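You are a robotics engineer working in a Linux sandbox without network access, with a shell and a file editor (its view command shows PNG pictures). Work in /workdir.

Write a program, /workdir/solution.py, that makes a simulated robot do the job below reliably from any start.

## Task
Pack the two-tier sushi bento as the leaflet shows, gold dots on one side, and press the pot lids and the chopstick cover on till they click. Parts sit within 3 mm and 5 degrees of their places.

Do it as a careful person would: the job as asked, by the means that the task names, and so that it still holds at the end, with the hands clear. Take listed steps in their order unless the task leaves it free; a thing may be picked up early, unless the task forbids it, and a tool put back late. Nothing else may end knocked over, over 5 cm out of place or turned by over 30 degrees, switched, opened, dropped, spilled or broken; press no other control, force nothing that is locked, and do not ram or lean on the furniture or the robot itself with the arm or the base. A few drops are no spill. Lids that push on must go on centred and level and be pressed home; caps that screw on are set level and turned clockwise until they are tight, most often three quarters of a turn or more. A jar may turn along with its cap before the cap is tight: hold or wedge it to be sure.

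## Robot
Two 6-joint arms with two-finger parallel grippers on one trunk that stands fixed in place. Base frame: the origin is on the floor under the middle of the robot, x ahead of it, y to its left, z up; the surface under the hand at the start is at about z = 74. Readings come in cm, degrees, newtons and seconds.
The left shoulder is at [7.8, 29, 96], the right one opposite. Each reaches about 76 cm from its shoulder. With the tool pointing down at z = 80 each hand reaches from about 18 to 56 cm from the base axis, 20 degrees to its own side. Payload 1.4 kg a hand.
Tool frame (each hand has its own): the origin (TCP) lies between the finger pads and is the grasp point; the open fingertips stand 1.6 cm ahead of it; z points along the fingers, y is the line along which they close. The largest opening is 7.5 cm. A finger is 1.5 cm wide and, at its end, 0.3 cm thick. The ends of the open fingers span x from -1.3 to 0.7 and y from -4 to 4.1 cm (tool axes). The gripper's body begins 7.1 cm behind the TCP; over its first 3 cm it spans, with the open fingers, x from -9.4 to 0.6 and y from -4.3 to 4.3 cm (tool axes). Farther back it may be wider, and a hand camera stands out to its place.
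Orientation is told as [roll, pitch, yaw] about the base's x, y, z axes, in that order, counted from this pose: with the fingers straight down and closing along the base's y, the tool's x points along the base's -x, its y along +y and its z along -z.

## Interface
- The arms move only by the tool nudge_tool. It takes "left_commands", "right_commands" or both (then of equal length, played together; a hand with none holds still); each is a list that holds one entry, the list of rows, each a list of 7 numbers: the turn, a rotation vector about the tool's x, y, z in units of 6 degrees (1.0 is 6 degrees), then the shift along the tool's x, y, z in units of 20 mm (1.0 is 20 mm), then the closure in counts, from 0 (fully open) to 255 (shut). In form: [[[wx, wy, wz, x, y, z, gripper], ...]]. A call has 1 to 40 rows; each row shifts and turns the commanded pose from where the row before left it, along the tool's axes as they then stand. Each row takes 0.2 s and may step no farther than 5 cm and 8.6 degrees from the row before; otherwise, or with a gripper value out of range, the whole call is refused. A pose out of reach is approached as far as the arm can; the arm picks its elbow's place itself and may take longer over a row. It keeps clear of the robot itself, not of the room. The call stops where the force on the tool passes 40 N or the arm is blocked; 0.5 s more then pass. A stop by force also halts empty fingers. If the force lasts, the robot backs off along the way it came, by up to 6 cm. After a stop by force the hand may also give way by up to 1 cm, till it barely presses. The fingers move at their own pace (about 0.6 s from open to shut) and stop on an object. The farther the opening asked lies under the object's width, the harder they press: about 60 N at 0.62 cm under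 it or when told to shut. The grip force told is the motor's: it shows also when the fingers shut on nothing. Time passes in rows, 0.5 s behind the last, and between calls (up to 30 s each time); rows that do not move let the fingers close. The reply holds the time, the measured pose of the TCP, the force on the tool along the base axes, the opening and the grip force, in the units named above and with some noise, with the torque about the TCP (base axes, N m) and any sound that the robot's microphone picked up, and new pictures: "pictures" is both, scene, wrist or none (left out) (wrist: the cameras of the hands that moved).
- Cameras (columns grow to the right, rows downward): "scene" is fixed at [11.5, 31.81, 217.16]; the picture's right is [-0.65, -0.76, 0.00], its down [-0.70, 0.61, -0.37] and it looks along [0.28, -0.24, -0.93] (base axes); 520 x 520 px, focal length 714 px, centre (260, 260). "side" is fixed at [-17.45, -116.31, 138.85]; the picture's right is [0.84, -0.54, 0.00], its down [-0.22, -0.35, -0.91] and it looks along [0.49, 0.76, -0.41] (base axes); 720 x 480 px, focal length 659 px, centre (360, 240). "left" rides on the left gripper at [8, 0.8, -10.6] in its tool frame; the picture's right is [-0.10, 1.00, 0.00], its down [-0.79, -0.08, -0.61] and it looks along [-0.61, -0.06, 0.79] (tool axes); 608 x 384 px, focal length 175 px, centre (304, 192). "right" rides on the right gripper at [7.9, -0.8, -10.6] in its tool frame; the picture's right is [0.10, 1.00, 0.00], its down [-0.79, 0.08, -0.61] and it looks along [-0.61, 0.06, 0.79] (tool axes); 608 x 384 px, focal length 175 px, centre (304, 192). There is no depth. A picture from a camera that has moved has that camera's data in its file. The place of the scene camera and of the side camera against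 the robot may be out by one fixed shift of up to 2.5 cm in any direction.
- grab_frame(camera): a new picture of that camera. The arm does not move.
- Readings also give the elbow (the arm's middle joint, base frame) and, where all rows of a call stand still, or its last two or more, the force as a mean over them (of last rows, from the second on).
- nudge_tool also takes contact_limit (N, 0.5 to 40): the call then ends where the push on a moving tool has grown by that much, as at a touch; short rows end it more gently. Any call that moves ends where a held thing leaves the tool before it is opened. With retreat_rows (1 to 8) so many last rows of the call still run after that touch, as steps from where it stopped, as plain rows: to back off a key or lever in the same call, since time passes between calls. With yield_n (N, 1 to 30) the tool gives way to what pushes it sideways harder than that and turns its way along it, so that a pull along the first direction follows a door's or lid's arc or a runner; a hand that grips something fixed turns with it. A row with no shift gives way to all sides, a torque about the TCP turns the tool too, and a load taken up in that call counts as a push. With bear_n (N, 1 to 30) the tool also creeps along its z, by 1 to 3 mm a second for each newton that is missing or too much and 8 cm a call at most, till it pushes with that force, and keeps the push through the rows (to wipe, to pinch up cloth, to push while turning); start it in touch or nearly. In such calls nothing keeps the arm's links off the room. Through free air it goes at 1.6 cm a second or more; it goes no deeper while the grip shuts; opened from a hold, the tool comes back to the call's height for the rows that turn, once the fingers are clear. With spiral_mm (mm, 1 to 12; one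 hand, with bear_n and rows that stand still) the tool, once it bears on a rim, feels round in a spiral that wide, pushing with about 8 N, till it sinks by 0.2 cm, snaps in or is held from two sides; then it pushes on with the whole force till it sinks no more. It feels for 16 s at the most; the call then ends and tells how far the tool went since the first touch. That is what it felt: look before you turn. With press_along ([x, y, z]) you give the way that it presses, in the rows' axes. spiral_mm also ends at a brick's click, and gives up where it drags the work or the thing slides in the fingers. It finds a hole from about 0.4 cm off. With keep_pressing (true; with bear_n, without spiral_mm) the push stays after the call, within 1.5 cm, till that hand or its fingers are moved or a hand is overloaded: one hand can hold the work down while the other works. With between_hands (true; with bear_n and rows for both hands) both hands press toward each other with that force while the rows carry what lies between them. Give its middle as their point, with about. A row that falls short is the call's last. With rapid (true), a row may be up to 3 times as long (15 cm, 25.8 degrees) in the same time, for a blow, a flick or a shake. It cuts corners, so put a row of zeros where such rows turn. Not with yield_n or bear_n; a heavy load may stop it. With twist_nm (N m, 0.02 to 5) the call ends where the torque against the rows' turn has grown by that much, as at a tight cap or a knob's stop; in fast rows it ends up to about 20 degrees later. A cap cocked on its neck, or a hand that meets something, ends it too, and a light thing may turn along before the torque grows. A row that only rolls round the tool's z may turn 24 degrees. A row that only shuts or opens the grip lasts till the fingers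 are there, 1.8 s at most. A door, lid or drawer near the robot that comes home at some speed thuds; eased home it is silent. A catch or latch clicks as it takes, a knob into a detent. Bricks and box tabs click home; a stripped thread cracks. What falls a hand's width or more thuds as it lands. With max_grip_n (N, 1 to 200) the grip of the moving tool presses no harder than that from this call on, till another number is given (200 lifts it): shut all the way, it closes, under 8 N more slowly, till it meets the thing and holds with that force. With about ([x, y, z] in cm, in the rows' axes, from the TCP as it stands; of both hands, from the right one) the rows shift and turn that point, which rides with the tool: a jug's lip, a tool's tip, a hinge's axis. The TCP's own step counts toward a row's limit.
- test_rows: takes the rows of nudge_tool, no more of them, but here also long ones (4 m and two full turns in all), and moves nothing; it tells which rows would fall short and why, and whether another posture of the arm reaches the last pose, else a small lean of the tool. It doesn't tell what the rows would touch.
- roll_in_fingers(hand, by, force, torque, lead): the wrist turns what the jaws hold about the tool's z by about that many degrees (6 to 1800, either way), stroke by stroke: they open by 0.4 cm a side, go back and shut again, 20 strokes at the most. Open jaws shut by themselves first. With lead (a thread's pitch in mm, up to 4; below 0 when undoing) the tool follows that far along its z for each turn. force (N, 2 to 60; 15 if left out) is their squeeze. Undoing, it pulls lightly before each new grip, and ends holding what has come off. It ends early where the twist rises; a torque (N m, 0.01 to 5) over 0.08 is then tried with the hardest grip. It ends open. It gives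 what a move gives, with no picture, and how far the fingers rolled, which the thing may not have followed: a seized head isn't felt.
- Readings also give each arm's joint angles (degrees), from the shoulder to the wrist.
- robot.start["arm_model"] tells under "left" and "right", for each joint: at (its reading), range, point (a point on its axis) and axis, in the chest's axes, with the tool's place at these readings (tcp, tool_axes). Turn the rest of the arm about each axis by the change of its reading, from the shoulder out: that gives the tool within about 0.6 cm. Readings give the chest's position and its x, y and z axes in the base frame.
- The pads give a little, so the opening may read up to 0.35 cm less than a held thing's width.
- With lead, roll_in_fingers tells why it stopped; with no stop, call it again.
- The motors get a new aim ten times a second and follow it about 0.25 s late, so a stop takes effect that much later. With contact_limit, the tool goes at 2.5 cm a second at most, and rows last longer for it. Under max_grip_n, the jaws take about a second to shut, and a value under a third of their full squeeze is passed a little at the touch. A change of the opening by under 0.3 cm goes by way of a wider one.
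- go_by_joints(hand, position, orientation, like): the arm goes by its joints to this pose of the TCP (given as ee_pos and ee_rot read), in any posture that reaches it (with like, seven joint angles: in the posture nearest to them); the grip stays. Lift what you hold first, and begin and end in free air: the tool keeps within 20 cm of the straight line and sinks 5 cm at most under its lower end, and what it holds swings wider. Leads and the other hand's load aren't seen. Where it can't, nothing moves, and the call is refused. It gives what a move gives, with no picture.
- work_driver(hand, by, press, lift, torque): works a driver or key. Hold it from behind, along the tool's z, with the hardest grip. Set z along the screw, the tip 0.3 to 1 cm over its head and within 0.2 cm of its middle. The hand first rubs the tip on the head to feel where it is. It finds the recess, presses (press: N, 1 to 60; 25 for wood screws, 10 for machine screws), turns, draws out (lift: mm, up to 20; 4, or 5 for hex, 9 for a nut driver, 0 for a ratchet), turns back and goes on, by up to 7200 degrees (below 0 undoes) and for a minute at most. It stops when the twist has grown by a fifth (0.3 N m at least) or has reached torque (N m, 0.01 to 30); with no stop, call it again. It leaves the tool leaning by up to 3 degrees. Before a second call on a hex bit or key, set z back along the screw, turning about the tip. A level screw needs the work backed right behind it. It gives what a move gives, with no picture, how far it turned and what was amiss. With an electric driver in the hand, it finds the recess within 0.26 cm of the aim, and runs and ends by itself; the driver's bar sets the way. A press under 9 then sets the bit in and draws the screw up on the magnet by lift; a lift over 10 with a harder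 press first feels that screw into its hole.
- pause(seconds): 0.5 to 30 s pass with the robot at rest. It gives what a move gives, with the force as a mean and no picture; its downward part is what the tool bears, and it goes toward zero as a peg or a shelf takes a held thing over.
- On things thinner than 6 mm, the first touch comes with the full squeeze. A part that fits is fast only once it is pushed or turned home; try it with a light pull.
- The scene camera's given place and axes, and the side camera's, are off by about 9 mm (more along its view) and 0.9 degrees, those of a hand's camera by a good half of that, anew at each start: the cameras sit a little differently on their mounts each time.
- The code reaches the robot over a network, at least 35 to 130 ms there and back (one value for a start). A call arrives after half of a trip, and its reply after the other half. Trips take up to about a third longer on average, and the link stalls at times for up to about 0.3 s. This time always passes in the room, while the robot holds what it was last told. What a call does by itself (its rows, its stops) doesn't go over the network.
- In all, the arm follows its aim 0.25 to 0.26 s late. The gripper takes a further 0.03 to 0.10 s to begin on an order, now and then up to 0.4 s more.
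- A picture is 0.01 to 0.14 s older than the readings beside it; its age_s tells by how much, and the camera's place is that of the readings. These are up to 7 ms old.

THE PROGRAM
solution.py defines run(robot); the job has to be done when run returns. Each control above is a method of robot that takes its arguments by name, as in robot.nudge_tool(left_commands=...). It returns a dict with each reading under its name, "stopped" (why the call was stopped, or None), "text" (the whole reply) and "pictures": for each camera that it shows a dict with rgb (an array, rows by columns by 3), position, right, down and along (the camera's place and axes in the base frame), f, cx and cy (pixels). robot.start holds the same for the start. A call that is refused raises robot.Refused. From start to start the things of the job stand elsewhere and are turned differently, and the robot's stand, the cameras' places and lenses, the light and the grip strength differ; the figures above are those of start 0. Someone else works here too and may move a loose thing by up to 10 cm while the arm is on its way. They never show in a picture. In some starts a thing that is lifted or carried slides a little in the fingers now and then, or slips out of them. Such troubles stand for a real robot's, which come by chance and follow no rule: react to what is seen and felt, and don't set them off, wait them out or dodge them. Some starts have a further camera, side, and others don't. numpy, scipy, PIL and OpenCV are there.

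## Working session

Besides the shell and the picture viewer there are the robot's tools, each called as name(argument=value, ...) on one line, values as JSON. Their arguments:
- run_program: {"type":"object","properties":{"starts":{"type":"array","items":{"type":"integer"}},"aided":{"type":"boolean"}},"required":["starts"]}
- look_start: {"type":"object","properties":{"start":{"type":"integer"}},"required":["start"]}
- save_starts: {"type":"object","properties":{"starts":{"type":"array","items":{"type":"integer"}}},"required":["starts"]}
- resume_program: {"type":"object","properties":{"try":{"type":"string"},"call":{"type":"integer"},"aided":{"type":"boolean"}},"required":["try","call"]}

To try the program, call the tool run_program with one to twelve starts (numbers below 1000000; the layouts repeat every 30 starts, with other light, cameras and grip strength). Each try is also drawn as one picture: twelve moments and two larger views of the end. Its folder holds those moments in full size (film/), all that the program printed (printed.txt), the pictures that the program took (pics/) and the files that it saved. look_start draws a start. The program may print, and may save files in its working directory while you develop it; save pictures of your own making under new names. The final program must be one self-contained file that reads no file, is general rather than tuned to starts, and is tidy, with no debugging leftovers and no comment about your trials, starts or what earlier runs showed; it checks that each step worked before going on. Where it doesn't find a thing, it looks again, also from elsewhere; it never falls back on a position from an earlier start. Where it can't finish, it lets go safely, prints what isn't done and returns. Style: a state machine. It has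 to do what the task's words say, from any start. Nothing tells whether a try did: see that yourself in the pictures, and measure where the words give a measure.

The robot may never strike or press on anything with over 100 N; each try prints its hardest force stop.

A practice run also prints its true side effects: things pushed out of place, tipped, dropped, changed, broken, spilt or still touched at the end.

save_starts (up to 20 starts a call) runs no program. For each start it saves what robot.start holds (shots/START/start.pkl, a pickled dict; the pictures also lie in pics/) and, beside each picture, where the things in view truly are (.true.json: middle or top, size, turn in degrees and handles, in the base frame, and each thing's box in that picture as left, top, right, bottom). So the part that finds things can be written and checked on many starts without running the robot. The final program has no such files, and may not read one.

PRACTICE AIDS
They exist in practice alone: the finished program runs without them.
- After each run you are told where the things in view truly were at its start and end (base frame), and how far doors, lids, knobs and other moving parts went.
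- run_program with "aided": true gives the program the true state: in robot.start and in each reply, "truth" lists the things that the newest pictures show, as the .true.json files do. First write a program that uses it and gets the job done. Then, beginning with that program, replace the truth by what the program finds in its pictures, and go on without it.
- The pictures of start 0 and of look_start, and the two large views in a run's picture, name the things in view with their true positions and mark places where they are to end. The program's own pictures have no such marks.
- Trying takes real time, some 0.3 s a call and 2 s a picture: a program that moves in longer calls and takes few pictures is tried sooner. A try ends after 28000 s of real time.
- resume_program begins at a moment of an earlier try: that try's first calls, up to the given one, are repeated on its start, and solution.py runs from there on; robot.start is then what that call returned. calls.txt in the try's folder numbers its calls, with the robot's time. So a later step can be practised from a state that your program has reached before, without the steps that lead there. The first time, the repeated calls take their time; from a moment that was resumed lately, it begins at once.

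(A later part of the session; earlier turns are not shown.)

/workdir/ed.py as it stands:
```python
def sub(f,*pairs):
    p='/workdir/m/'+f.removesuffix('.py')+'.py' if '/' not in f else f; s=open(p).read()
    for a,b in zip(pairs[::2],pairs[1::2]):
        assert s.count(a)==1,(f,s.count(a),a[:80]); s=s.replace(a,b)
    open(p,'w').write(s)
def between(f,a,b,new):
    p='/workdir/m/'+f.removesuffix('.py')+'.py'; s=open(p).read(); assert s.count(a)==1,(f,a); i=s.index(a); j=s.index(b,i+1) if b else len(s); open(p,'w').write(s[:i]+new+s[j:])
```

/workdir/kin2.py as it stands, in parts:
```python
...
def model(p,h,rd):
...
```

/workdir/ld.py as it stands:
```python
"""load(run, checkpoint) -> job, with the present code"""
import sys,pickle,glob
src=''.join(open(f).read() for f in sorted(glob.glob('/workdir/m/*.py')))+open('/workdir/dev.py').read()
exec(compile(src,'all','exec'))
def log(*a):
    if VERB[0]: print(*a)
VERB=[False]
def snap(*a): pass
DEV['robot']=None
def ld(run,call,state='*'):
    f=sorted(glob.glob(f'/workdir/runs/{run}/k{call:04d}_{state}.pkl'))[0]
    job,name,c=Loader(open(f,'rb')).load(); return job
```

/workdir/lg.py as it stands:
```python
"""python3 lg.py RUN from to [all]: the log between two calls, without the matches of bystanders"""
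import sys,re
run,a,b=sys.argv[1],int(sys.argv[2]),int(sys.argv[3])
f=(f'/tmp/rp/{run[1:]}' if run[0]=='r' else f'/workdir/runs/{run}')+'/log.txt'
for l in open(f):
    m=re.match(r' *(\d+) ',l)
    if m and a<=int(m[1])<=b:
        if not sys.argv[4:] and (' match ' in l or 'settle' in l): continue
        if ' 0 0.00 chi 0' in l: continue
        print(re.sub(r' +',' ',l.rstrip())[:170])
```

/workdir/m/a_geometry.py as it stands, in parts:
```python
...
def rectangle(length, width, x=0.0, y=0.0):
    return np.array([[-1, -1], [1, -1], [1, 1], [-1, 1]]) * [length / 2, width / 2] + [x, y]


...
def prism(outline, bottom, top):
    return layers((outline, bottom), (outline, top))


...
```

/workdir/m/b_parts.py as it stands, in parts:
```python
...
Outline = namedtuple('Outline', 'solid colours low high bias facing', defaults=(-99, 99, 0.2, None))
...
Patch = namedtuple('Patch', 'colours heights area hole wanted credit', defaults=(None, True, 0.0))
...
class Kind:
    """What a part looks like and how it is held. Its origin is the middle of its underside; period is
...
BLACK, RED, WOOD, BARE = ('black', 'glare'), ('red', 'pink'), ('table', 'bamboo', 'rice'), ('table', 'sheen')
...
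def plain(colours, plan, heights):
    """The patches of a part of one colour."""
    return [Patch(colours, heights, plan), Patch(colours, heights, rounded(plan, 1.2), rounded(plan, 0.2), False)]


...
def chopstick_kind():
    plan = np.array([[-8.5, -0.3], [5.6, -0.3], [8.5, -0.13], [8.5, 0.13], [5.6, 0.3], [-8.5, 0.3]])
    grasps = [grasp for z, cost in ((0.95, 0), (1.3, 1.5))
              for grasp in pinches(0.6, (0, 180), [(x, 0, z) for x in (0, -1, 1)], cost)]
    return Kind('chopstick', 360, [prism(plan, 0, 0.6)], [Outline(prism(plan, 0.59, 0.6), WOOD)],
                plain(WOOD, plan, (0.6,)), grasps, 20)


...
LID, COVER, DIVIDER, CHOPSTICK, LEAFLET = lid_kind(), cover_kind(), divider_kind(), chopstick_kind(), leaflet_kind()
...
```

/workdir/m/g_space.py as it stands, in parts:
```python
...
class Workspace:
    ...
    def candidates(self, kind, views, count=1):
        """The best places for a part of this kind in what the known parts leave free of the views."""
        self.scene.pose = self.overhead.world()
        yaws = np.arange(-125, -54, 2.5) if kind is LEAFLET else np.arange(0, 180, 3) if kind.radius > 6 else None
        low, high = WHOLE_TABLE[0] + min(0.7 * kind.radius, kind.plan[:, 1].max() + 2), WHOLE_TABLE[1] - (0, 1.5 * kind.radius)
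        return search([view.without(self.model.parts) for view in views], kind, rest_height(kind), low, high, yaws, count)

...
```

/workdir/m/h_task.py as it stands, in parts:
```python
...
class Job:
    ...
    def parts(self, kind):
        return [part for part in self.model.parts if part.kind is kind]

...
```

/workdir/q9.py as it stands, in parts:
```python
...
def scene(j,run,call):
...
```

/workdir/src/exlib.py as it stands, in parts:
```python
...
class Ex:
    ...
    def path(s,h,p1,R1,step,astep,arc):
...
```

View /workdir/v/a.png

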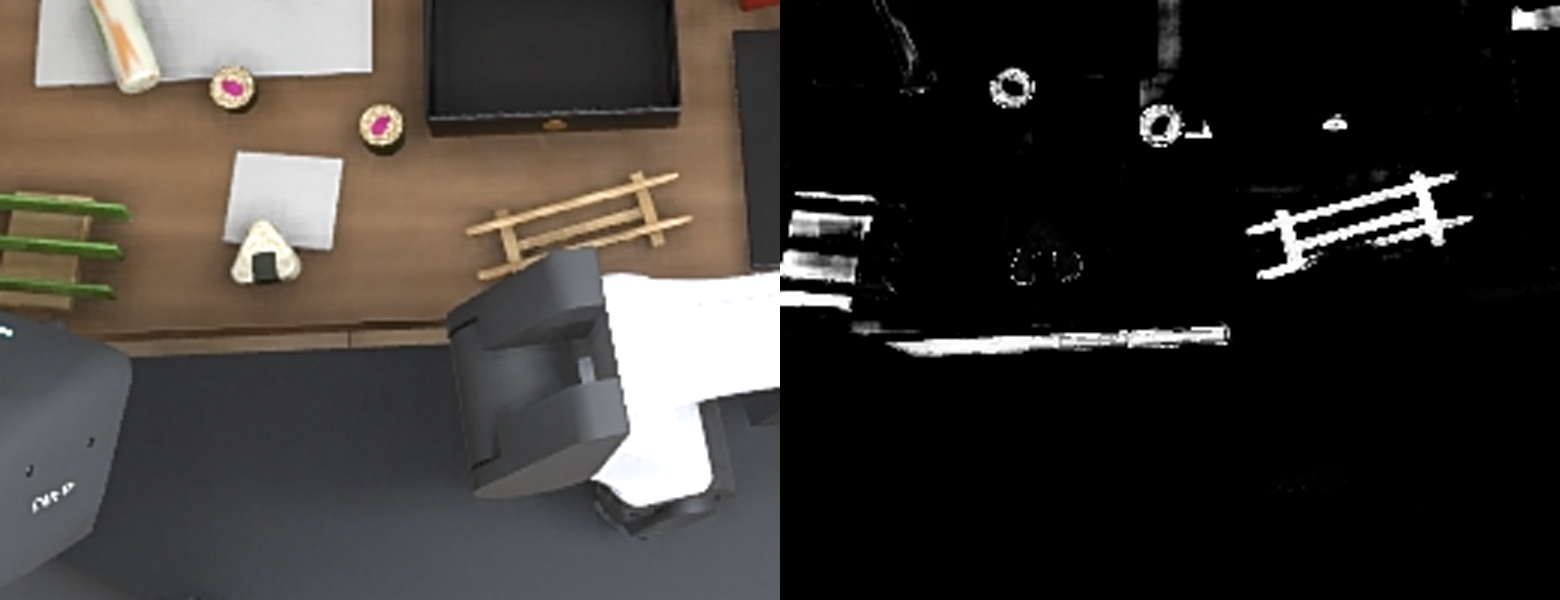

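```bash
cd /workdir && export OMP_NUM_THREADS=1 && cat > /tmp/e4.py <<'EOF'
from ed import *
sub('b_parts', """    return Kind('chopstick', 360, [prism(plan, 0, 0.6)], [Outline(prism(plan, 0.59, 0.6), WOOD)],
                plain(WOOD, plan, (0.6,)), grasps, 20)""", """    patches = plain(WOOD, plan, (0.6,)) + [Patch(BLACK, (0.6,), rectangle(16, 0.8, y=y), wanted=False) for y in (-1.3, 1.3)]
    return Kind('chopstick', 360, [prism(plan, 0, 0.6)], [Outline(prism(plan, 0.59, 0.6), WOOD)], patches, grasps, 20)""")
EOF
python /tmp/e4.py; cat > b11.py <<'EOF'
from q9 import *
for d in sorted(glob.glob('/workdir/runs/032*')+glob.glob('/workdir/runs/029*')):
    run=d.split('/')[-1]; f=sorted(glob.glob(d+'/k*_CHOOSE.pkl'))[0]; call=int(os.path.basename(f)[1:5])
    j=ld(run,call,'CHOOSE'); scene(j,run,call); sp=j.space
    sp.model.parts[:]=[p for p in sp.model.parts if p.kind is not CHOPSTICK]
    print(run[-2:],' '.join('(%.2f %.0f %.0f %.0f)'%h for h in sp.candidates(CHOPSTICK,[sp.scene],3)))
EOF
python b11.py; python lg.py 032_start20 1180 1225 | grep -v 'descend\|route\|rise\|swing\|TRUTH' | cut -c1-130 | grep -v '\[\] \[\]'; python lg.py 032_start14 1370 1400 | grep -v 'route\|rise\|swing\|TRUTH red' | cut -c1-130
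```

```text
t0 (0.77 38 -7 87) (0.72 35 -8 87) (0.58 30 10 93)
11 (0.81 31 -10 87) (0.72 27 -9 87) (0.57 29 -8 87)
12 (0.77 20 -20 87) (0.74 24 -20 87) (0.55 22 -18 87)
16 (0.71 39 -20 96) (0.62 35 -21 96) (0.51 37 -18 96)
17 (0.72 35 -30 78) (0.64 31 -29 78) (0.51 33 -30 78)
18 (0.67 41 -12 111) (0.64 38 -13 111) (0.52 39 -11 108)
21 (0.70 35 -27 78) (0.64 32 -26 78) (0.49 34 -25 78)
25 (0.76 35 -13 75) (0.69 32 -12 75) (0.54 34 -10 75)
27 (0.64 26 -14 84) (0.48 28 -12 177) (0.41 23 -8 87)
29 (0.64 35 -20 90) (0.61 32 -21 87) (0.50 34 -19 90)
t6 (0.76 27 -21 90) (0.71 24 -21 90) (0.53 26 -21 90)
t9 (0.59 33 -32 93) (0.54 29 -32 90) (0.48 33 11 114)
10 (0.74 29 -26 102) (0.50 27 -24 102) (0.47 33 -31 15)
14 (0.71 28 -30 102) (0.66 31 -29 102) (0.49 37 17 90)
19 (0.58 24 -27 90) (0.41 28 -34 0) (0.40 24 -37 87)
20 (0.75 29 -25 81) (0.65 26 -24 81) (0.51 19 17 90)
22 (0.85 28 -11 90) (0.84 20 -4 90) (0.83 20 -18 90)
23 (0.71 26 -7 96) (0.57 30 -6 96) (0.51 29 32 78)
24 (0.69 33 -31 84) (0.64 30 -30 84) (0.45 31 -30 84)
26 (0.63 30 -28 84) (0.62 33 -29 84) (0.38 33 7 135)
t3 (0.64 32 -20 87) (0.57 36 -19 87) (0.50 31 19 108)
t5 (0.76 31 -29 84) (0.73 28 -29 84) (0.56 30 -27 84)
t7 (0.66 30 -16 87) (0.57 33 -16 87) (0.42 37 -22 0)
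t8 (0.77 28 -11 90) (0.74 24 -11 90) (0.54 26 -9 90)
1180 STATE CHECK 20 pot lid real 1266
1182 snap 218 ['chilli pot', 'pot lid'] [None, True]
1182 CHECK pot lid [-0.02 -0.04 -0.07 0.28 -0.09 -0. ]
1182 flat [0.02 0.06] 0.06 0.0
1182 STATE CHOOSE 20 pot lid real 1269
1182 STATE LOCATE 20 pot lid real 1269
1185 snap 219 ['pot lid'] [False]
1187 snap 220 ['pot lid'] [False]
1187 TROUBLE the pot lid is not where it was
1187 STATE RECOVER 20 pot lid real 1277
1189 found pot lid [ 0.49 30.16 -0.98 0. ]
1189 STATE CHOOSE 20 pot lid real 1280
1189 STATE LOCATE 20 pot lid real 1280
1192 snap 221 ['pot lid'] [False]
1195 snap 222 ['pot lid'] [False]
1195 TROUBLE the pot lid is not where it was
1195 STATE RECOVER 20 pot lid real 1295
1197 STATE CHOOSE 20 pot lid real 1297
1197 STATE SEARCH 20 pot lid real 1297
1207 ends 0 -0.2 1.17 2.59 1.70/2.25
1207 ends 0 -0.3 1.23 2.39 1.78/2.31
1220 found pot lid [ 0.95 24.88 -71.6 0. ]
1223 snap 233 ['pot lid'] [True]
1223 STATE PLAN 20 pot lid real 1338
1223 move pot lid right 0.3 peanut pot [ -0.16 0. 1.88 0. -14.92 0. ]
1223 STATE APPROACH 20 pot lid real 1338
1225 snap 234 ['pot lid'] [True]
1372 snap 264 ['rice ball'] [True]
1372 TRUTH rice ball [-0.33 -0.54 1.12] yaw -0.7 lean 2.5/0
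1372 in hand [ 0.51 0.13 0.47 -0.92 0.16 0.84]
1372 STATE CARRY 20 rice ball real 1508
1374 STATE SET_DOWN 20 rice ball real 1515
1375 ends 0 0.0 1.12 1.67 1.26/1.82
1375 ends 1 0.1 2.82 2.57 2.83/1.72
1375 snap 265 ['rice ball', 'red tier'] [True, True]
1375 TRUTH rice ball [0.13 0.25 0.86] yaw -0.7 lean 0.8/3 rel [0.2 0.46 0.79]
1375 align 0.35: 0.16 6.19 1.5
1376 descend 5.50 aside 0.16 held 0.15 -0.09 [0.7, 0.0, -0.4]
1377 descend 4.88 aside 0.02 held 0.07 -0.02 [0.4, 0.4, -0.5]
1378 descend 4.16 aside 0.08 held 0.10 -0.12 [-1.5, 1.0, -0.3]
1379 descend 3.65 aside 0.14 held 0.13 0.09 [-0.2, 0.4, 0.0]
1380 descend 3.03 aside 0.03 held 0.15 0.08 [0.4, -0.5, -0.2]
1381 descend 2.51 aside 0.08 held 0.10 0.08 [-0.5, -0.3, -0.4]
1382 descend 2.45 aside 0.06 held 0.10 0.19 [1.1, -0.8, -0.8]
1383 ends 0 0.0 0.89 1.74 1.13/1.86
1383 snap 266 ['rice ball', 'red tier'] [True, True]
1383 TRUTH rice ball [0.11 0.28 0.8 ] yaw -0.1 lean 0.1/3 rel [0.2 0.49 0.74]
1383 align 0.35: 0.12 2.43 0.2
1384 descend 1.73 aside 0.07 held 0.03 0.09 [0.2, -0.8, -1.2]
1385 descend 1.05 aside 0.03 held 0.05 -0.08 [-0.8, 0.0, 0.5]
1386 descend 0.74 aside 0.07 held 0.05 0.28 [-1.1, -0.2, 1.4]
1387 descend 0.71 aside 0.07 held 0.11 0.64 [0.5, -0.7, 4.5]
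1388 descend 0.63 aside 0.04 held 0.15 0.92 [0.0, -0.6, 5.5]
1390 ends 0 0.0 0.80 1.72 1.02/1.83
1390 snap 267 ['rice ball', 'red tier'] [True, True]
1390 TRUTH rice ball [0.13 0.13 0.72] yaw 0.8 lean 1.1/0 rel [0.22 0.35 0.66]
1390 seated? [0.03 0.07 0.65 0.46 0.81 0.86]
1390 TROUBLE the rice ball meets something on its way down
1390 STATE RECOVER 20 rice ball real 1531
1396 REPLY stopped in row 22 (right hand): the held thing left the tool; the commanded pose is now the measured one [] {'heard': '
1396 TROUBLE the right arm stopped: stopped in row 22 (right hand): the held thing left the tool; the commanded pose is now the me
1396 STATE RECOVER 20 rice ball real 1548
1399 snap 268 ['rice ball'] [True]
1399 TRUTH rice ball [ 0.06 -0.24 -0.1 ] yaw -0.2 lean 1.0/0
1399 STATE PLAN 20 rice ball real 1551
```

```bash
cd /workdir && mkdir -p bak/m_0955 && cp m/*.py bak/m_0955/ && wc -l m/*.py && cat m/h_task.py
```

```text
   245 m/a_geometry.py
   232 m/b_parts.py
   306 m/c_vision.py
   260 m/d_world.py
   222 m/e_arm.py
   161 m/f_sight.py
   499 m/g_space.py
   539 m/h_task.py
  2464 total


# -------------------------------------------------------------------------------------- the job

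# A step puts a part of some kind on its seat in the frame of the host, maybe through a gate: a close fit that begins
# at some height over the seat and has play in two of x, y and yaw. A part with a push is pressed on till it clicks.
Step = namedtuple('Step', 'kind host seat gate push', defaults=(None, 0.0))
Gate = namedtuple('Gate', 'height play')
# A move takes a part to a seat; with no host, that is a free spot from where another move can take it on.
Move = namedtuple('Move', 'cost arm grasp host seat')

UPPER_FLOOR = FOOT + FLOOR
SLOT, RIM, RING = Gate(2.8, (0, 0.12, 1.0)), Gate(FOOT, (0.1, 0.1, 0)), Gate(0.5, (0.15, 0.15, 0))
STEPS = [
    *(Step(DIVIDER, BLACK_TIER, upright(x, 0, FLOOR, 90), SLOT) for x in (SLOT_X, -SLOT_X)),
    *(Step(MAKI[filling], BLACK_TIER, shift(x, y, FLOOR))
      for filling, x in (('carrot', -CELL_X), ('avocado', 0), ('cabbage', CELL_X)) for y in (ROW_Y, -ROW_Y)),
    Step(RED_TIER, BLACK_TIER, shift(z=TIER_HEIGHT - FOOT), RIM),
    Step(DIVIDER, RED_TIER, upright(SLOT_X, 0, UPPER_FLOOR, 90), SLOT),
    Step(CHILLI_POT, RED_TIER, shift(CELL_X, ROW_Y, UPPER_FLOOR), RING),
    Step(PEANUT_POT, RED_TIER, shift(CELL_X, -ROW_Y, UPPER_FLOOR), RING),
    *(Step(POT_LID, pot, shift(z=1.6), Gate(0.6, (0.12, 0.12, 0)), 25) for pot in (CHILLI_POT, PEANUT_POT)),
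    Step(ROLL, RED_TIER, shift(-6.3, 0.05, UPPER_FLOOR)),
    Step(BALL, RED_TIER, shift(-0.55, 0.07, UPPER_FLOOR)),
    Step(LID, RED_TIER, shift(z=TIER_HEIGHT), RIM),
    *(Step(CHOPSTICK, LID, shift(0, y, CRADLE_BED), Gate(0.9, (0, 0.2, 1.5))) for y in (CRADLE_Y, -CRADLE_Y)),
    Step(COVER, LID, shift(z=PLATE_TOP), Gate(1.5, (0.15, 0.15, 0)), 34),
]
KINDS = [step.kind for step in STEPS]
NUDGES = np.array([(0, 0), (0, 0), (1, 0), (-1, 0), (0, 1), (0, -1), (1, 1), (-1, -1), (1, -1), (-1, 1)])
# How a divider may stand beside its seat, clear of walls and ribs.
ASKEW = [upright(0, 1.5, 0, yaw) for yaw in (30, -30)]
PATIENCE = 8


class State(Enum):
    SURVEY = auto()
    CHOOSE = auto()
    SEARCH = auto()
    LOCATE = auto()
    PLAN = auto()
    DRAW_NEARER = auto()
    APPROACH = auto()
    GRASP = auto()
    CARRY = auto()
    STAND_ASKEW = auto()
    TURN_ACROSS = auto()
    SET_DOWN = auto()
    LAY_ASIDE = auto()
    RELEASE = auto()
    PRESS = auto()
    CHECK = auto()
    INSPECT = auto()
    RECOVER = auto()
    PUT_BACK = auto()
    FINISH = auto()
    DONE = auto()


class Job:
    """The state machine. Each state is a method that returns the next state."""

    def __init__(self, robot):
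        self.robot, self.space = robot, Workspace(robot)
        self.model = self.space.model
        self.placed, self.uncovered = [None] * len(STEPS), []
        self.troubles, self.redone, self.dragged = [[] for _ in STEPS], [0] * len(STEPS), [0] * len(STEPS)
        self.index, self.part, self.move, self.origin, self.clicks = 0, None, None, None, 0
        self.spots, self.target = [], None

    def run(self, state):
        while state is not State.DONE:
            state = checkpoint(self, state)  #D
            try:
                state = getattr(self, state.name.lower())()
            except (Trouble, self.robot.Refused, np.linalg.LinAlgError) as trouble:
                log('TROUBLE', trouble)  #D
                state = self.after(state, trouble)
        if not all(self.placed):
            print('Not done:', ', '.join(step.kind.name for step, part in zip(STEPS, self.placed) if not part))
            print('Because', self.troubles[self.index][-1])

    def after(self, state, trouble):
        """The state that follows some trouble."""
        self.troubles[self.index].append(str(trouble))
        if self.target and state in (State.DRAW_NEARER, State.APPROACH, State.GRASP):
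            self.space.bad_poses.append(self.target)
        if not self.given_up():
            return State.SURVEY if state is State.SURVEY else State.RECOVER
        if state is State.FINISH:
            return State.DONE
        return State.PUT_BACK if state is not State.PUT_BACK and self.move and self.move.arm.held else State.FINISH

    def given_up(self):
        return len(self.troubles[self.index]) > PATIENCE or self.redone[self.index] > 4

    @property
    def step(self):
        return STEPS[self.index]

    def parts(self, kind):
        return [part for part in self.model.parts if part.kind is kind]

    def seat(self, step):
        return self.parts(step.host)[0].world() @ step.seat

    def goal(self, offset=np.eye(4)):
        """Where the present move is to leave the part, or a pose that lies so from there."""
        return nearest_turn(self.part.kind.period, self.move.host.world() @ self.move.seat @ offset, self.part.world())

    def askew(self):
        return min(ASKEW, key=lambda offset: miss(self.part.world(), self.goal(offset))[2])

    def grip(self):
        """Where the tool has to be to grasp the part."""
        grasp = self.move.grasp.reaching()
        return nearest_turn(self.part.kind.period, grasp.basis(self.part), self.move.arm.pose() @ inverse(grasp.pose)) @ grasp.pose

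    def holding(self):
        """Whether the fingers stand as wide as the part."""
        return max(self.move.grasp.width - 0.6, 0.1) < self.move.arm.width < self.move.grasp.width + 0.6

    def sits(self, index, within):
        """Measures by sight whether the part of a step sits in its place. Lengthwise, the walls see to that for a divider."""
        step, part = STEPS[index], self.placed[index]
        host = self.parts(step.host)[0]
        if not (self.space.oversee if host.kind.mark and not part.kind.large else self.space.identify)(part, host):
            return False
        seat = self.seat(step)
        part.align(seat)
        log('CHECK', part, step_of(inverse(seat) @ part.world()) * [1, 1, 1, 57, 57, 57])  #D
        above, lean = (0.3, 1.5) if part.kind.large else (0.8, 12) if part.kind is DIVIDER else (0.35, 6)
        if abs(miss(part.world(), seat)[1]) > above or lean_of(part.world()) > lean:
            return False
        self.model.lay_flat(part, host, step.seat)
        if part.kind is DIVIDER:
            part.pose = part.pose @ shift((inverse(part.world()) @ self.seat(step))[0, 3])
        aside, _, turned = miss(part.world(), self.seat(step))
        log('  flat', step_of(inverse(self.seat(step)) @ part.world())[:2], '%.2f %.1f' % (aside, turned))  #D
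        compare(self.space, [part, host])  #D
        return aside < (0.45 if step.gate else within) and turned < 18 * within

    def undo(self, index):
        """Marks a step as still to be done."""
        self.index, self.placed[index] = index, None
        self.redone[index] += 1
        if self.given_up():
            raise Trouble(f'the {self.step.kind.name} does not stay in its place')

    # States

    def survey(self):
        """Finds everything from above, and learns the errors of arms and cameras."""
        space = self.space
        space.look_from_above()
        self.model.parts.clear()
        space.find(LEAFLET, 1, [space.scene])
        dark = space.add(BLACK_TIER, min(space.candidates(LID, [space.scene], 2), key=lambda hit: abs(hit.y)))
        space.calibrate(space.right, dark, (BLACK_TIER, LID))
        space.register(dark)
        self.model.parts[:] = [dark]
        space.find(LEAFLET, 1, [space.scene])
        for kind in (LID if dark.kind is BLACK_TIER else BLACK_TIER, RED_TIER, COVER):
            for part in space.find(kind, 1, [space.scene] + space.recent):
                space.register(part)
        space.complete(KINDS, space.scene)
        space.complete(KINDS, View(self.robot.start['pictures']['scene'], space.overhead_gain, space.overhead.world()), 0.35)
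        snap(space, space.scene, space.overhead, [], [])  #D
        space.calibrate(space.left, dark, (dark.kind,))
        if not any(map(space.identify, self.parts(BLACK_TIER))):
            raise Trouble('the black tier is not to be found')
        space.chart()
        return State.CHOOSE

    def choose(self):
        """Takes up the first step that is not done, with the part for it that lies nearest to its seat."""
        if all(self.placed):
            return State.FINISH
        self.index = self.placed.index(None)
        if self.step.kind.large and self.uncovered:
            return State.INSPECT
        loose = [part for part in self.parts(self.step.kind) if part not in self.placed]
        if not loose:
            return State.SEARCH
        self.part = min(loose, key=lambda part: miss(part.world(), self.seat(self.step))[0])
        return State.LOCATE

    def search(self):
        """Looks all over the table for a part that is not where it was."""
        self.part = self.space.seek(self.step.kind)
        if not self.part:
            raise Trouble(f'the {self.step.kind.name} is not to be found')
        return State.PLAN

    def locate(self):
        if not self.space.confirm(self.part):
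            raise Trouble(f'the {self.part} is not where it was')
        return State.PLAN

    def plan(self):
        """Chooses the arm and the grasp, and a spot to set the part down on the way if one move will not do."""
        space, part, seat = self.space, self.part, self.seat(self.step)
        self.spots, self.target = [], None
        moves, detour = [], 20 if part.kind is DIVIDER else 8 if part.kind.large else 2.5
        for arm in space.arms:
            cost, grasp = space.best_grasp(arm, part, None, seat, True)
            moves.append(Move(cost, arm, grasp, self.parts(self.step.host)[0], self.step.seat))
        self.move = min(moves, key=lambda move: move.cost)
        if self.move.cost > detour + 1.5:
            for spot in space.free_spots(part, seat):
                onward = detour + min(space.best_grasp(arm, part, spot, seat, True, self.move.cost + 5)[0] for arm in space.arms)
                self.spots += [spot] if np.isfinite(onward) else []
                for arm in space.arms:
                    cost, grasp = space.best_grasp(arm, part, None, spot, False, self.move.cost - onward)
                    if cost + onward < self.move.cost:
                        self.move = Move(cost + onward, arm, grasp, None, spot)
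        if self.move.grasp is None:
            return State.DRAW_NEARER
        log('move', part, self.move.arm.side, '%.1f' % self.move.cost, self.move.host, step_of(self.move.grasp.pose @ DOWN) * [1, 1, 1, 57, 57, 57])  #D
        return State.APPROACH

    def draw_nearer(self):
        """Drags a part to where it is easy to grasp, with the shut fingers on its top."""
        space, part = self.space, self.part
        arm, start = space.nearest_arm(part.world()[:3, 3]), part.world()
        self.dragged[self.index] += 1
        if self.dragged[self.index] > PATIENCE:
            raise Trouble(f'the {part} is out of reach')
        tools = space.drag_plan(arm, part)
        log('drag', len(tools), arm.tool.angles_for(tools[0]), (tools[0] - start)[:3, 3], (tools[-1] - tools[0])[:3, 3])  #D
        self.target = arm.side, tools[0]
        space.lift(arm)
        arm.shut(20)
        space.travel(arm, space.hover(arm, tools[0]))
        for height in (1.5, -1.0):
            if space.look(arm, part)[0] is False or miss(part.world(), start)[0] > 2:
                raise Trouble(f'the {part} is not where it was')
            tool = shift(*(part.world() - start)[:3, 3]) @ tools[0]
            arm.settle(shift(z=miss(arm.pose(), tool)[1]) @ tool, 0.2, 0.5)
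            arm.descend(tool, height, 0.4)
        if miss(arm.pose(), tool)[1] > 0.8:
            raise Trouble(f'the fingers do not come down on the {part}')
        offset, lag = shift(*(arm.pose() - tools[0])[:3, 3]), 0
        for tool in tools[1:]:
            before, expected = arm.pose(), part.world()
            arm.stroke(offset @ tool, 5 if part.kind.large else 3)
            expected = part.pose = shift(*(arm.pose() - before)[:2, 3]) @ expected
            self.model.loosen(part, spread(0.3, 0, 0, 2))
            seen = space.look(arm, part)[0]
            lag += miss(part.world(), expected)[0]
            log('  dragged', (arm.pose() - tool)[:3, 3], (part.world() - expected)[:3, 3], arm.reply[arm.side + '_force'])  #D
            if seen is False or lag > part.kind.radius / 2 + 0.2:
                break
        arm.ease()
        arm.rise(2.5)
        if not part.kind.large:
            space.look_from_above()
            space.spot(part, 3)
        if not space.confirm(part) or miss(part.world(), start)[0] < 0.3:
            raise Trouble(f'the {part} does not come nearer')
        return State.PLAN

    def approach(self):
        """Brings the open fingers about the part; where one of them is lower, it comes down well clear of the part."""
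        space, part, (_, arm, grasp, _, _) = self.space, self.part, self.move
        planned = space.effort(arm, part, grasp.basis(part), grasp.reaching(), 1.6)[1]
        if planned is None:
            raise Trouble(f'the {part} is out of reach')
        self.target, closing = (arm.side, planned), planned[:3, 1]
        clear = shift(*-1.3 * closing[:2] * closing[2])
        arm.opening = min(grasp.width + 1.6, WIDEST)
        space.travel(arm, space.hover(arm, clear @ planned))
        for height in (min(part.kind.height, 2.5) + 0.3, 0):
            if not space.look(arm, part)[0] or miss(self.grip(), planned)[0] > 2.5:
                raise Trouble(f'the {part} is not where it was')
            arm.settle(shift(z=miss(arm.pose(), self.grip())[1]) @ clear @ self.grip(), 0.15, 1.0)
            arm.descend(clear @ self.grip(), height)
            if miss(arm.pose(), self.grip())[1] > height + 0.5 + abs(closing[2]):
                raise Trouble(f'the fingers met something on their way to the {part}')
        return State.GRASP

    def grasp(self):
        """Shuts the fingers, lifts the part a little and makes sure that it has come along."""
        space, part, (_, arm, grasp, _, _) = self.space, self.part, self.move
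        space.look(arm, part)
        if not arm.settle(self.grip(), 0.08, 0.15):
            arm.slide(self.grip())
        arm.shut(part.kind.squeeze)
        log('width', arm.width, grasp.width, arm.reply[arm.side + '_gripper_force'], step_of(inverse(self.grip()) @ arm.pose()) * [1, 1, 1, 57, 57, 57])  #D
        if not self.holding():
            raise Trouble(f'the fingers missed the {part}')
        space.take_hold(arm, part, grasp)
        self.origin = arm.pose()
        arm.rise(2.0)
        seen = space.look(arm, part)[0]
        if (seen is False and grasp.width < 1) or not self.holding():
            raise Trouble(f'the {part} has not come along')
        log('in hand', step_of(part.pose @ grasp.pose) * [1, 1, 1, 57, 57, 57])  #D
        return State.CARRY if self.move.host else State.LAY_ASIDE

    def lower_at(self, tool):
        """Sets the held part down on the table with the tool at this pose; tells whether its way was free."""
        space, arm = self.space, self.move.arm
        space.travel(arm, space.hover(arm, tool, 2))
        arm.settle(shift(z=miss(arm.pose(), tool)[1]) @ tool, 0.2, 0.5)
        arm.descend(tool, -1.5, 0.5)
        if not self.holding():
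            raise Trouble(f'the {self.part} is not in the hand')
        return miss(arm.pose(), tool)[1] < 1.1

    def lay_aside(self):
        """Sets the part down on the chosen spot or, if it meets something there, on another free one."""
        space, part, (_, arm, grasp, _, chosen) = self.space, self.part, self.move
        for spot in [chosen] + self.spots:
            tool = space.effort(arm, part, spot, grasp, 0.8)[1]
            if tool is not None and all(math.dist(spot[:2, 3], bad) > 3 for bad in space.bad_spots):
                if self.lower_at(tool):
                    space.let_go(arm, None)
                    return State.LOCATE
                space.bad_spots.append(spot[:2, 3])
        raise Trouble(f'there is no room to set the {part} down')

    def carry(self):
        """Takes the part over its seat; a large one stays high, so that it does not hide its host."""
        space, part, (_, arm, grasp, host, seat) = self.space, self.part, self.move
        stops = ASKEW if part.kind is DIVIDER else [np.eye(4)]
        for held in (grasp._replace(pose=inverse(part.pose)), grasp):
            efforts = [space.effort(arm, part, host.world() @ seat @ stop, held, 0.8) for stop in stops]
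            tool = min(efforts, key=lambda effort: effort[0])[1]
            if tool is not None:
                space.travel(arm, space.hover(arm, tool, 7 if part.kind.large else 2))
                return State.STAND_ASKEW if part.kind is DIVIDER else State.SET_DOWN
        raise Trouble(f'the {part} cannot be set down as it is held')

    def watch(self, offset=np.eye(4)):
        """Looks at the held part and its host, and tells how far the part is from its goal."""
        seen = self.space.look(self.move.arm, self.part, self.move.host)
        if not self.holding():
            raise Trouble(f'the {self.part} is not in the hand')
        if seen[1] is False:
            raise Trouble(f'the {self.move.host} is not where it was')
        return miss(self.part.world(), self.goal(offset))

    def align(self, offset, height, within):
        """Brings the held part to this height over its seat, by sight; tells whether it got there."""
        arm, part = self.move.arm, self.part
        for _ in range(5):
            aside, above, turned = self.watch(offset)
            tool = self.goal(offset) @ inverse(part.pose)
            log('  align %.2f: %.2f %.2f %.1f' % (height, aside, above, turned))  #D
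            error, low = aside + turned * DEG * part.kind.radius / 3, above < height + 0.3
            if error < within and low:
                break
            if error > 0.3 and not low:
                arm.settle(shift(z=above) @ tool, 0.15, 0.5)
            if not arm.descend(tool, height if above < height + 4 else height + 2):
                return False
            if above < height + 4 and not arm.settle(shift(z=height) @ tool, within * 0.6, 0.15):
                return False
            if error < 2 * within and low:
                break
        return True

    def stand_askew(self):
        """The camera sees a held divider end on, and so cannot tell how it lies in the fingers. It is
        therefore stood askew on the floor of its tier, and gripped afresh there."""
        part, (_, arm, grasp, host, seat), askew = self.part, self.move, self.askew()
        for along in (0, 0.9, -0.9):
            offset = askew @ shift(along)
            if self.align(offset, 5.2, 0.3):
                arm.descend(self.goal(offset) @ inverse(part.pose), 0.2, 0.8)
            if self.watch()[1] < 2:
                break
            arm.rise(1.5)
        else:
            raise Trouble(f'the {part} does not go into the {host}')
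        nominal = self.goal(offset) @ grasp.pose
        arm.open(0.9)
        arm.descend(shift(z=-miss(arm.pose(), nominal)[1]) @ arm.pose(), 0.3)
        arm.shut(part.kind.squeeze)
        self.model.loosen(part, spread(0.05, 1.0, 5, 0) + [0.5, 0, 0, 0, 0, 0])
        self.model.lay_flat(part, host, seat)
        compare(self.space, [part, host])  #D
        return State.TURN_ACROSS

    def turn_across(self):
        """Lifts a divider over the ribs, but not over the rim, and turns it square to the walls. If it
        has then pushed the tier, it stands against a wall, and its seat is taken to lie a little way back."""
        part, arm, askew = self.part, self.move.arm, step_of(self.askew())
        for share in (1, 0.5, 0):
            tool = self.goal(pose_of(askew * share)) @ inverse(part.pose)
            arm.settle(shift(z=SLOT.height + 0.5) @ tool, 0.2, 0.2)
            self.watch()
        along = (inverse(self.move.host.world() @ self.move.seat) @ part.world())[0, 3]
        log('  across', along)  #D
        self.move = self.move._replace(seat=self.move.seat @ shift(along + np.clip(along, -0.15, 0.15)))
        return State.SET_DOWN

    def enter(self, gate):
        """Lowers the held part through a close fit; where it meets an edge it is lifted and tried a little aside.
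        A large part hides its host, so it is left on the edge, where both can be seen before it is taken up again."""
        arm, part = self.move.arm, self.part
        play = np.diag(np.r_[gate.play[:2], 0, 0, 0, gate.play[2] * DEG])
        nudges = NUDGES[:2 if part.kind.large and not self.redone[self.index] else None] @ play[play.any(1)]
        deep = gate.height - 0.25 if self.step.push else max(gate.height / 2 + 0.03, gate.height - 0.8)
        for tries, nudge in enumerate(map(pose_of, nudges), 1):
            if self.align(nudge, gate.height + (0.5 if part.kind.radius > 6 else 0.35), 0.1):
                tool = self.goal(nudge) @ inverse(part.pose)
                if arm.descend(tool, gate.height - 0.2, 0.3) or part.kind is not DIVIDER:
                    arm.descend(tool, -1.0)
            if self.step.push and arm.clicks == self.clicks:
                arm.push(place(part.pose, part.kind.height * UP[None])[0], 10, gate.height + 0.3)
            height = self.watch()[1]
            log('  seated?', nudges[tries - 1][[0, 1, 5]] * [1, 1, 57], step_of(inverse(self.goal()) @ part.world()) * [1, 1, 1, 57, 57, 57], arm.clicks - self.clicks)  #D
            if height < deep or (self.step.push and arm.clicks > self.clicks):
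                return
            if part.kind.large and tries == len(nudges) and height < gate.height + 0.5:
                return
            if part.kind is not DIVIDER:
                arm.rise(max(gate.height - height, 0) + 1.0)
        raise Trouble(f'the {part} does not go in')

    def set_down(self):
        """Lowers the part onto its seat. One that has no close fit there is then slid to its exact place."""
        (_, arm, _, host, seat), part = self.move, self.part
        self.clicks = arm.clicks
        if self.step.gate:
            self.enter(self.step.gate)
            return State.RELEASE
        if self.align(np.eye(4), 0.35, 0.1):
            arm.descend(self.goal() @ inverse(part.pose), -1.0, 0.4)
        height = self.watch()[1]
        log('  seated?', step_of(inverse(self.goal()) @ part.world()) * [1, 1, 1, 57, 57, 57])  #D
        if height > 0.45:
            raise Trouble(f'the {part} meets something on its way down')
        self.model.lay_flat(part, host, seat)
        for _ in range(3):
            aside, _, turned = miss(part.world(), self.goal())
            log('  shove %.2f %.1f' % (aside, turned))  #D
            if aside < 0.1 and turned < 2:
                break
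            arm.settle(shift(z=0.05) @ self.goal() @ inverse(part.pose), 0.06, 0.1)
            self.watch()
        return State.RELEASE

    def release(self):
        arm = self.move.arm
        self.space.let_go(arm, self.move.host)
        return State.PRESS if self.step.push and arm.clicks == self.clicks else State.CHECK

    def press(self):
        """Presses the part home with the shut fingers."""
        space, part, arm = self.space, self.part, self.move.arm
        seen = space.identify(part, self.move.host)
        log('before press', step_of(inverse(self.goal()) @ part.world()) * [1, 1, 1, 57, 57, 57])  #D
        if not seen or miss(part.world(), self.goal())[0] > 0.35:
            return State.CHECK
        for x in (0, 7, -7) if part.kind.large else (0,):
            top = np.array([[x, 0, part.kind.height]])
            tool = space.poke(arm, place(part.world(), top)[0])
            arm.shut(20)
            space.travel(arm, space.hover(arm, tool, 2))
            space.look(arm, self.move.host, part)
            tool = space.poke(arm, place(part.world(), top)[0])
            arm.descend(tool, 0.5)
            arm.settle(shift(z=0.5) @ tool, 0.1, 0.2)
            arm.descend(tool, -1.0, 0.4)
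            arm.push(FINGERTIP * UP, self.step.push, 1.5)
            log('pressed', miss(arm.pose(), tool), arm.clicks - self.clicks)  #D
            arm.rise(2.0)
            if arm.clicks > self.clicks:
                break
        return State.CHECK

    def check(self):
        """Accepts the step if its part has clicked, or sits well."""
        self.placed[self.index] = self.part
        if self.step.push:
            self.sits(self.index, 0.27)  #D
            if self.move.arm.clicks == self.clicks:
                self.undo(self.index)
        elif self.sits(self.index, 0.2 if self.redone[self.index] < 2 else 0.27):
            self.uncovered += [] if self.step.gate else [self.index]
        else:
            self.undo(self.index)
        return State.CHOOSE

    def inspect(self):
        """Makes sure that the parts have stayed in their places, before they are covered."""
        while self.uncovered:
            index = self.uncovered[-1]
            well = self.sits(index, 0.27)
            self.uncovered.pop()
            if not well:
                self.undo(index)
                break
        return State.CHOOSE

    def recover(self):
        """Gets the hands clear, and finds out what has moved."""
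        space, arm = self.space, self.move and self.move.arm
        if arm and arm.held and not self.holding():
            seat = self.seat(self.step)
            inside = self.parts(BLACK_TIER)[0].kind.hull.distance(
                place(inverse(self.parts(BLACK_TIER)[0].world()), arm.held.world()[None, :3, 3]) * [1, 1, 0], 1) < 0.5
            space.drop(arm, seat[2, 3] if inside else rest_height(self.part.kind), spread(1.5, 0.5, 8, 15))
            arm.open(self.move.grasp.width + 0.8)
            if space.confirm(self.part):
                return State.PLAN
        elif arm and not arm.held and not arm.opening:
            arm.open(arm.width + 1.0)
        again = len(self.troubles[self.index]) % 3 == 0 and self.step.kind is not DIVIDER
        if arm and arm.held and (self.step.kind.large or again or not self.move.host):
            return State.PUT_BACK
        space.refresh(KINDS)
        if arm and arm.held:
            if not space.identify(self.move.host):
                raise Trouble(f'the {self.move.host} is not to be found')
            return State.CARRY
        return State.CHOOSE

    def put_back(self):
        """Lays the held part down where it was taken from."""
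        self.lower_at(self.origin)
        self.space.let_go(self.move.arm, None)
        return State.FINISH if self.given_up() else State.LOCATE

    def finish(self):
        """Takes the hands clear; what one still holds is first lowered till it rests."""
        for arm in self.space.arms:
            if arm.held:
                arm.descend(arm.pose(), TABLE - arm.held.world()[2, 3] - 0.5)
                self.space.let_go(arm, None)
            self.space.park(arm)
        return State.DONE


def run(robot):
    Job(robot).run(State.SURVEY)
```

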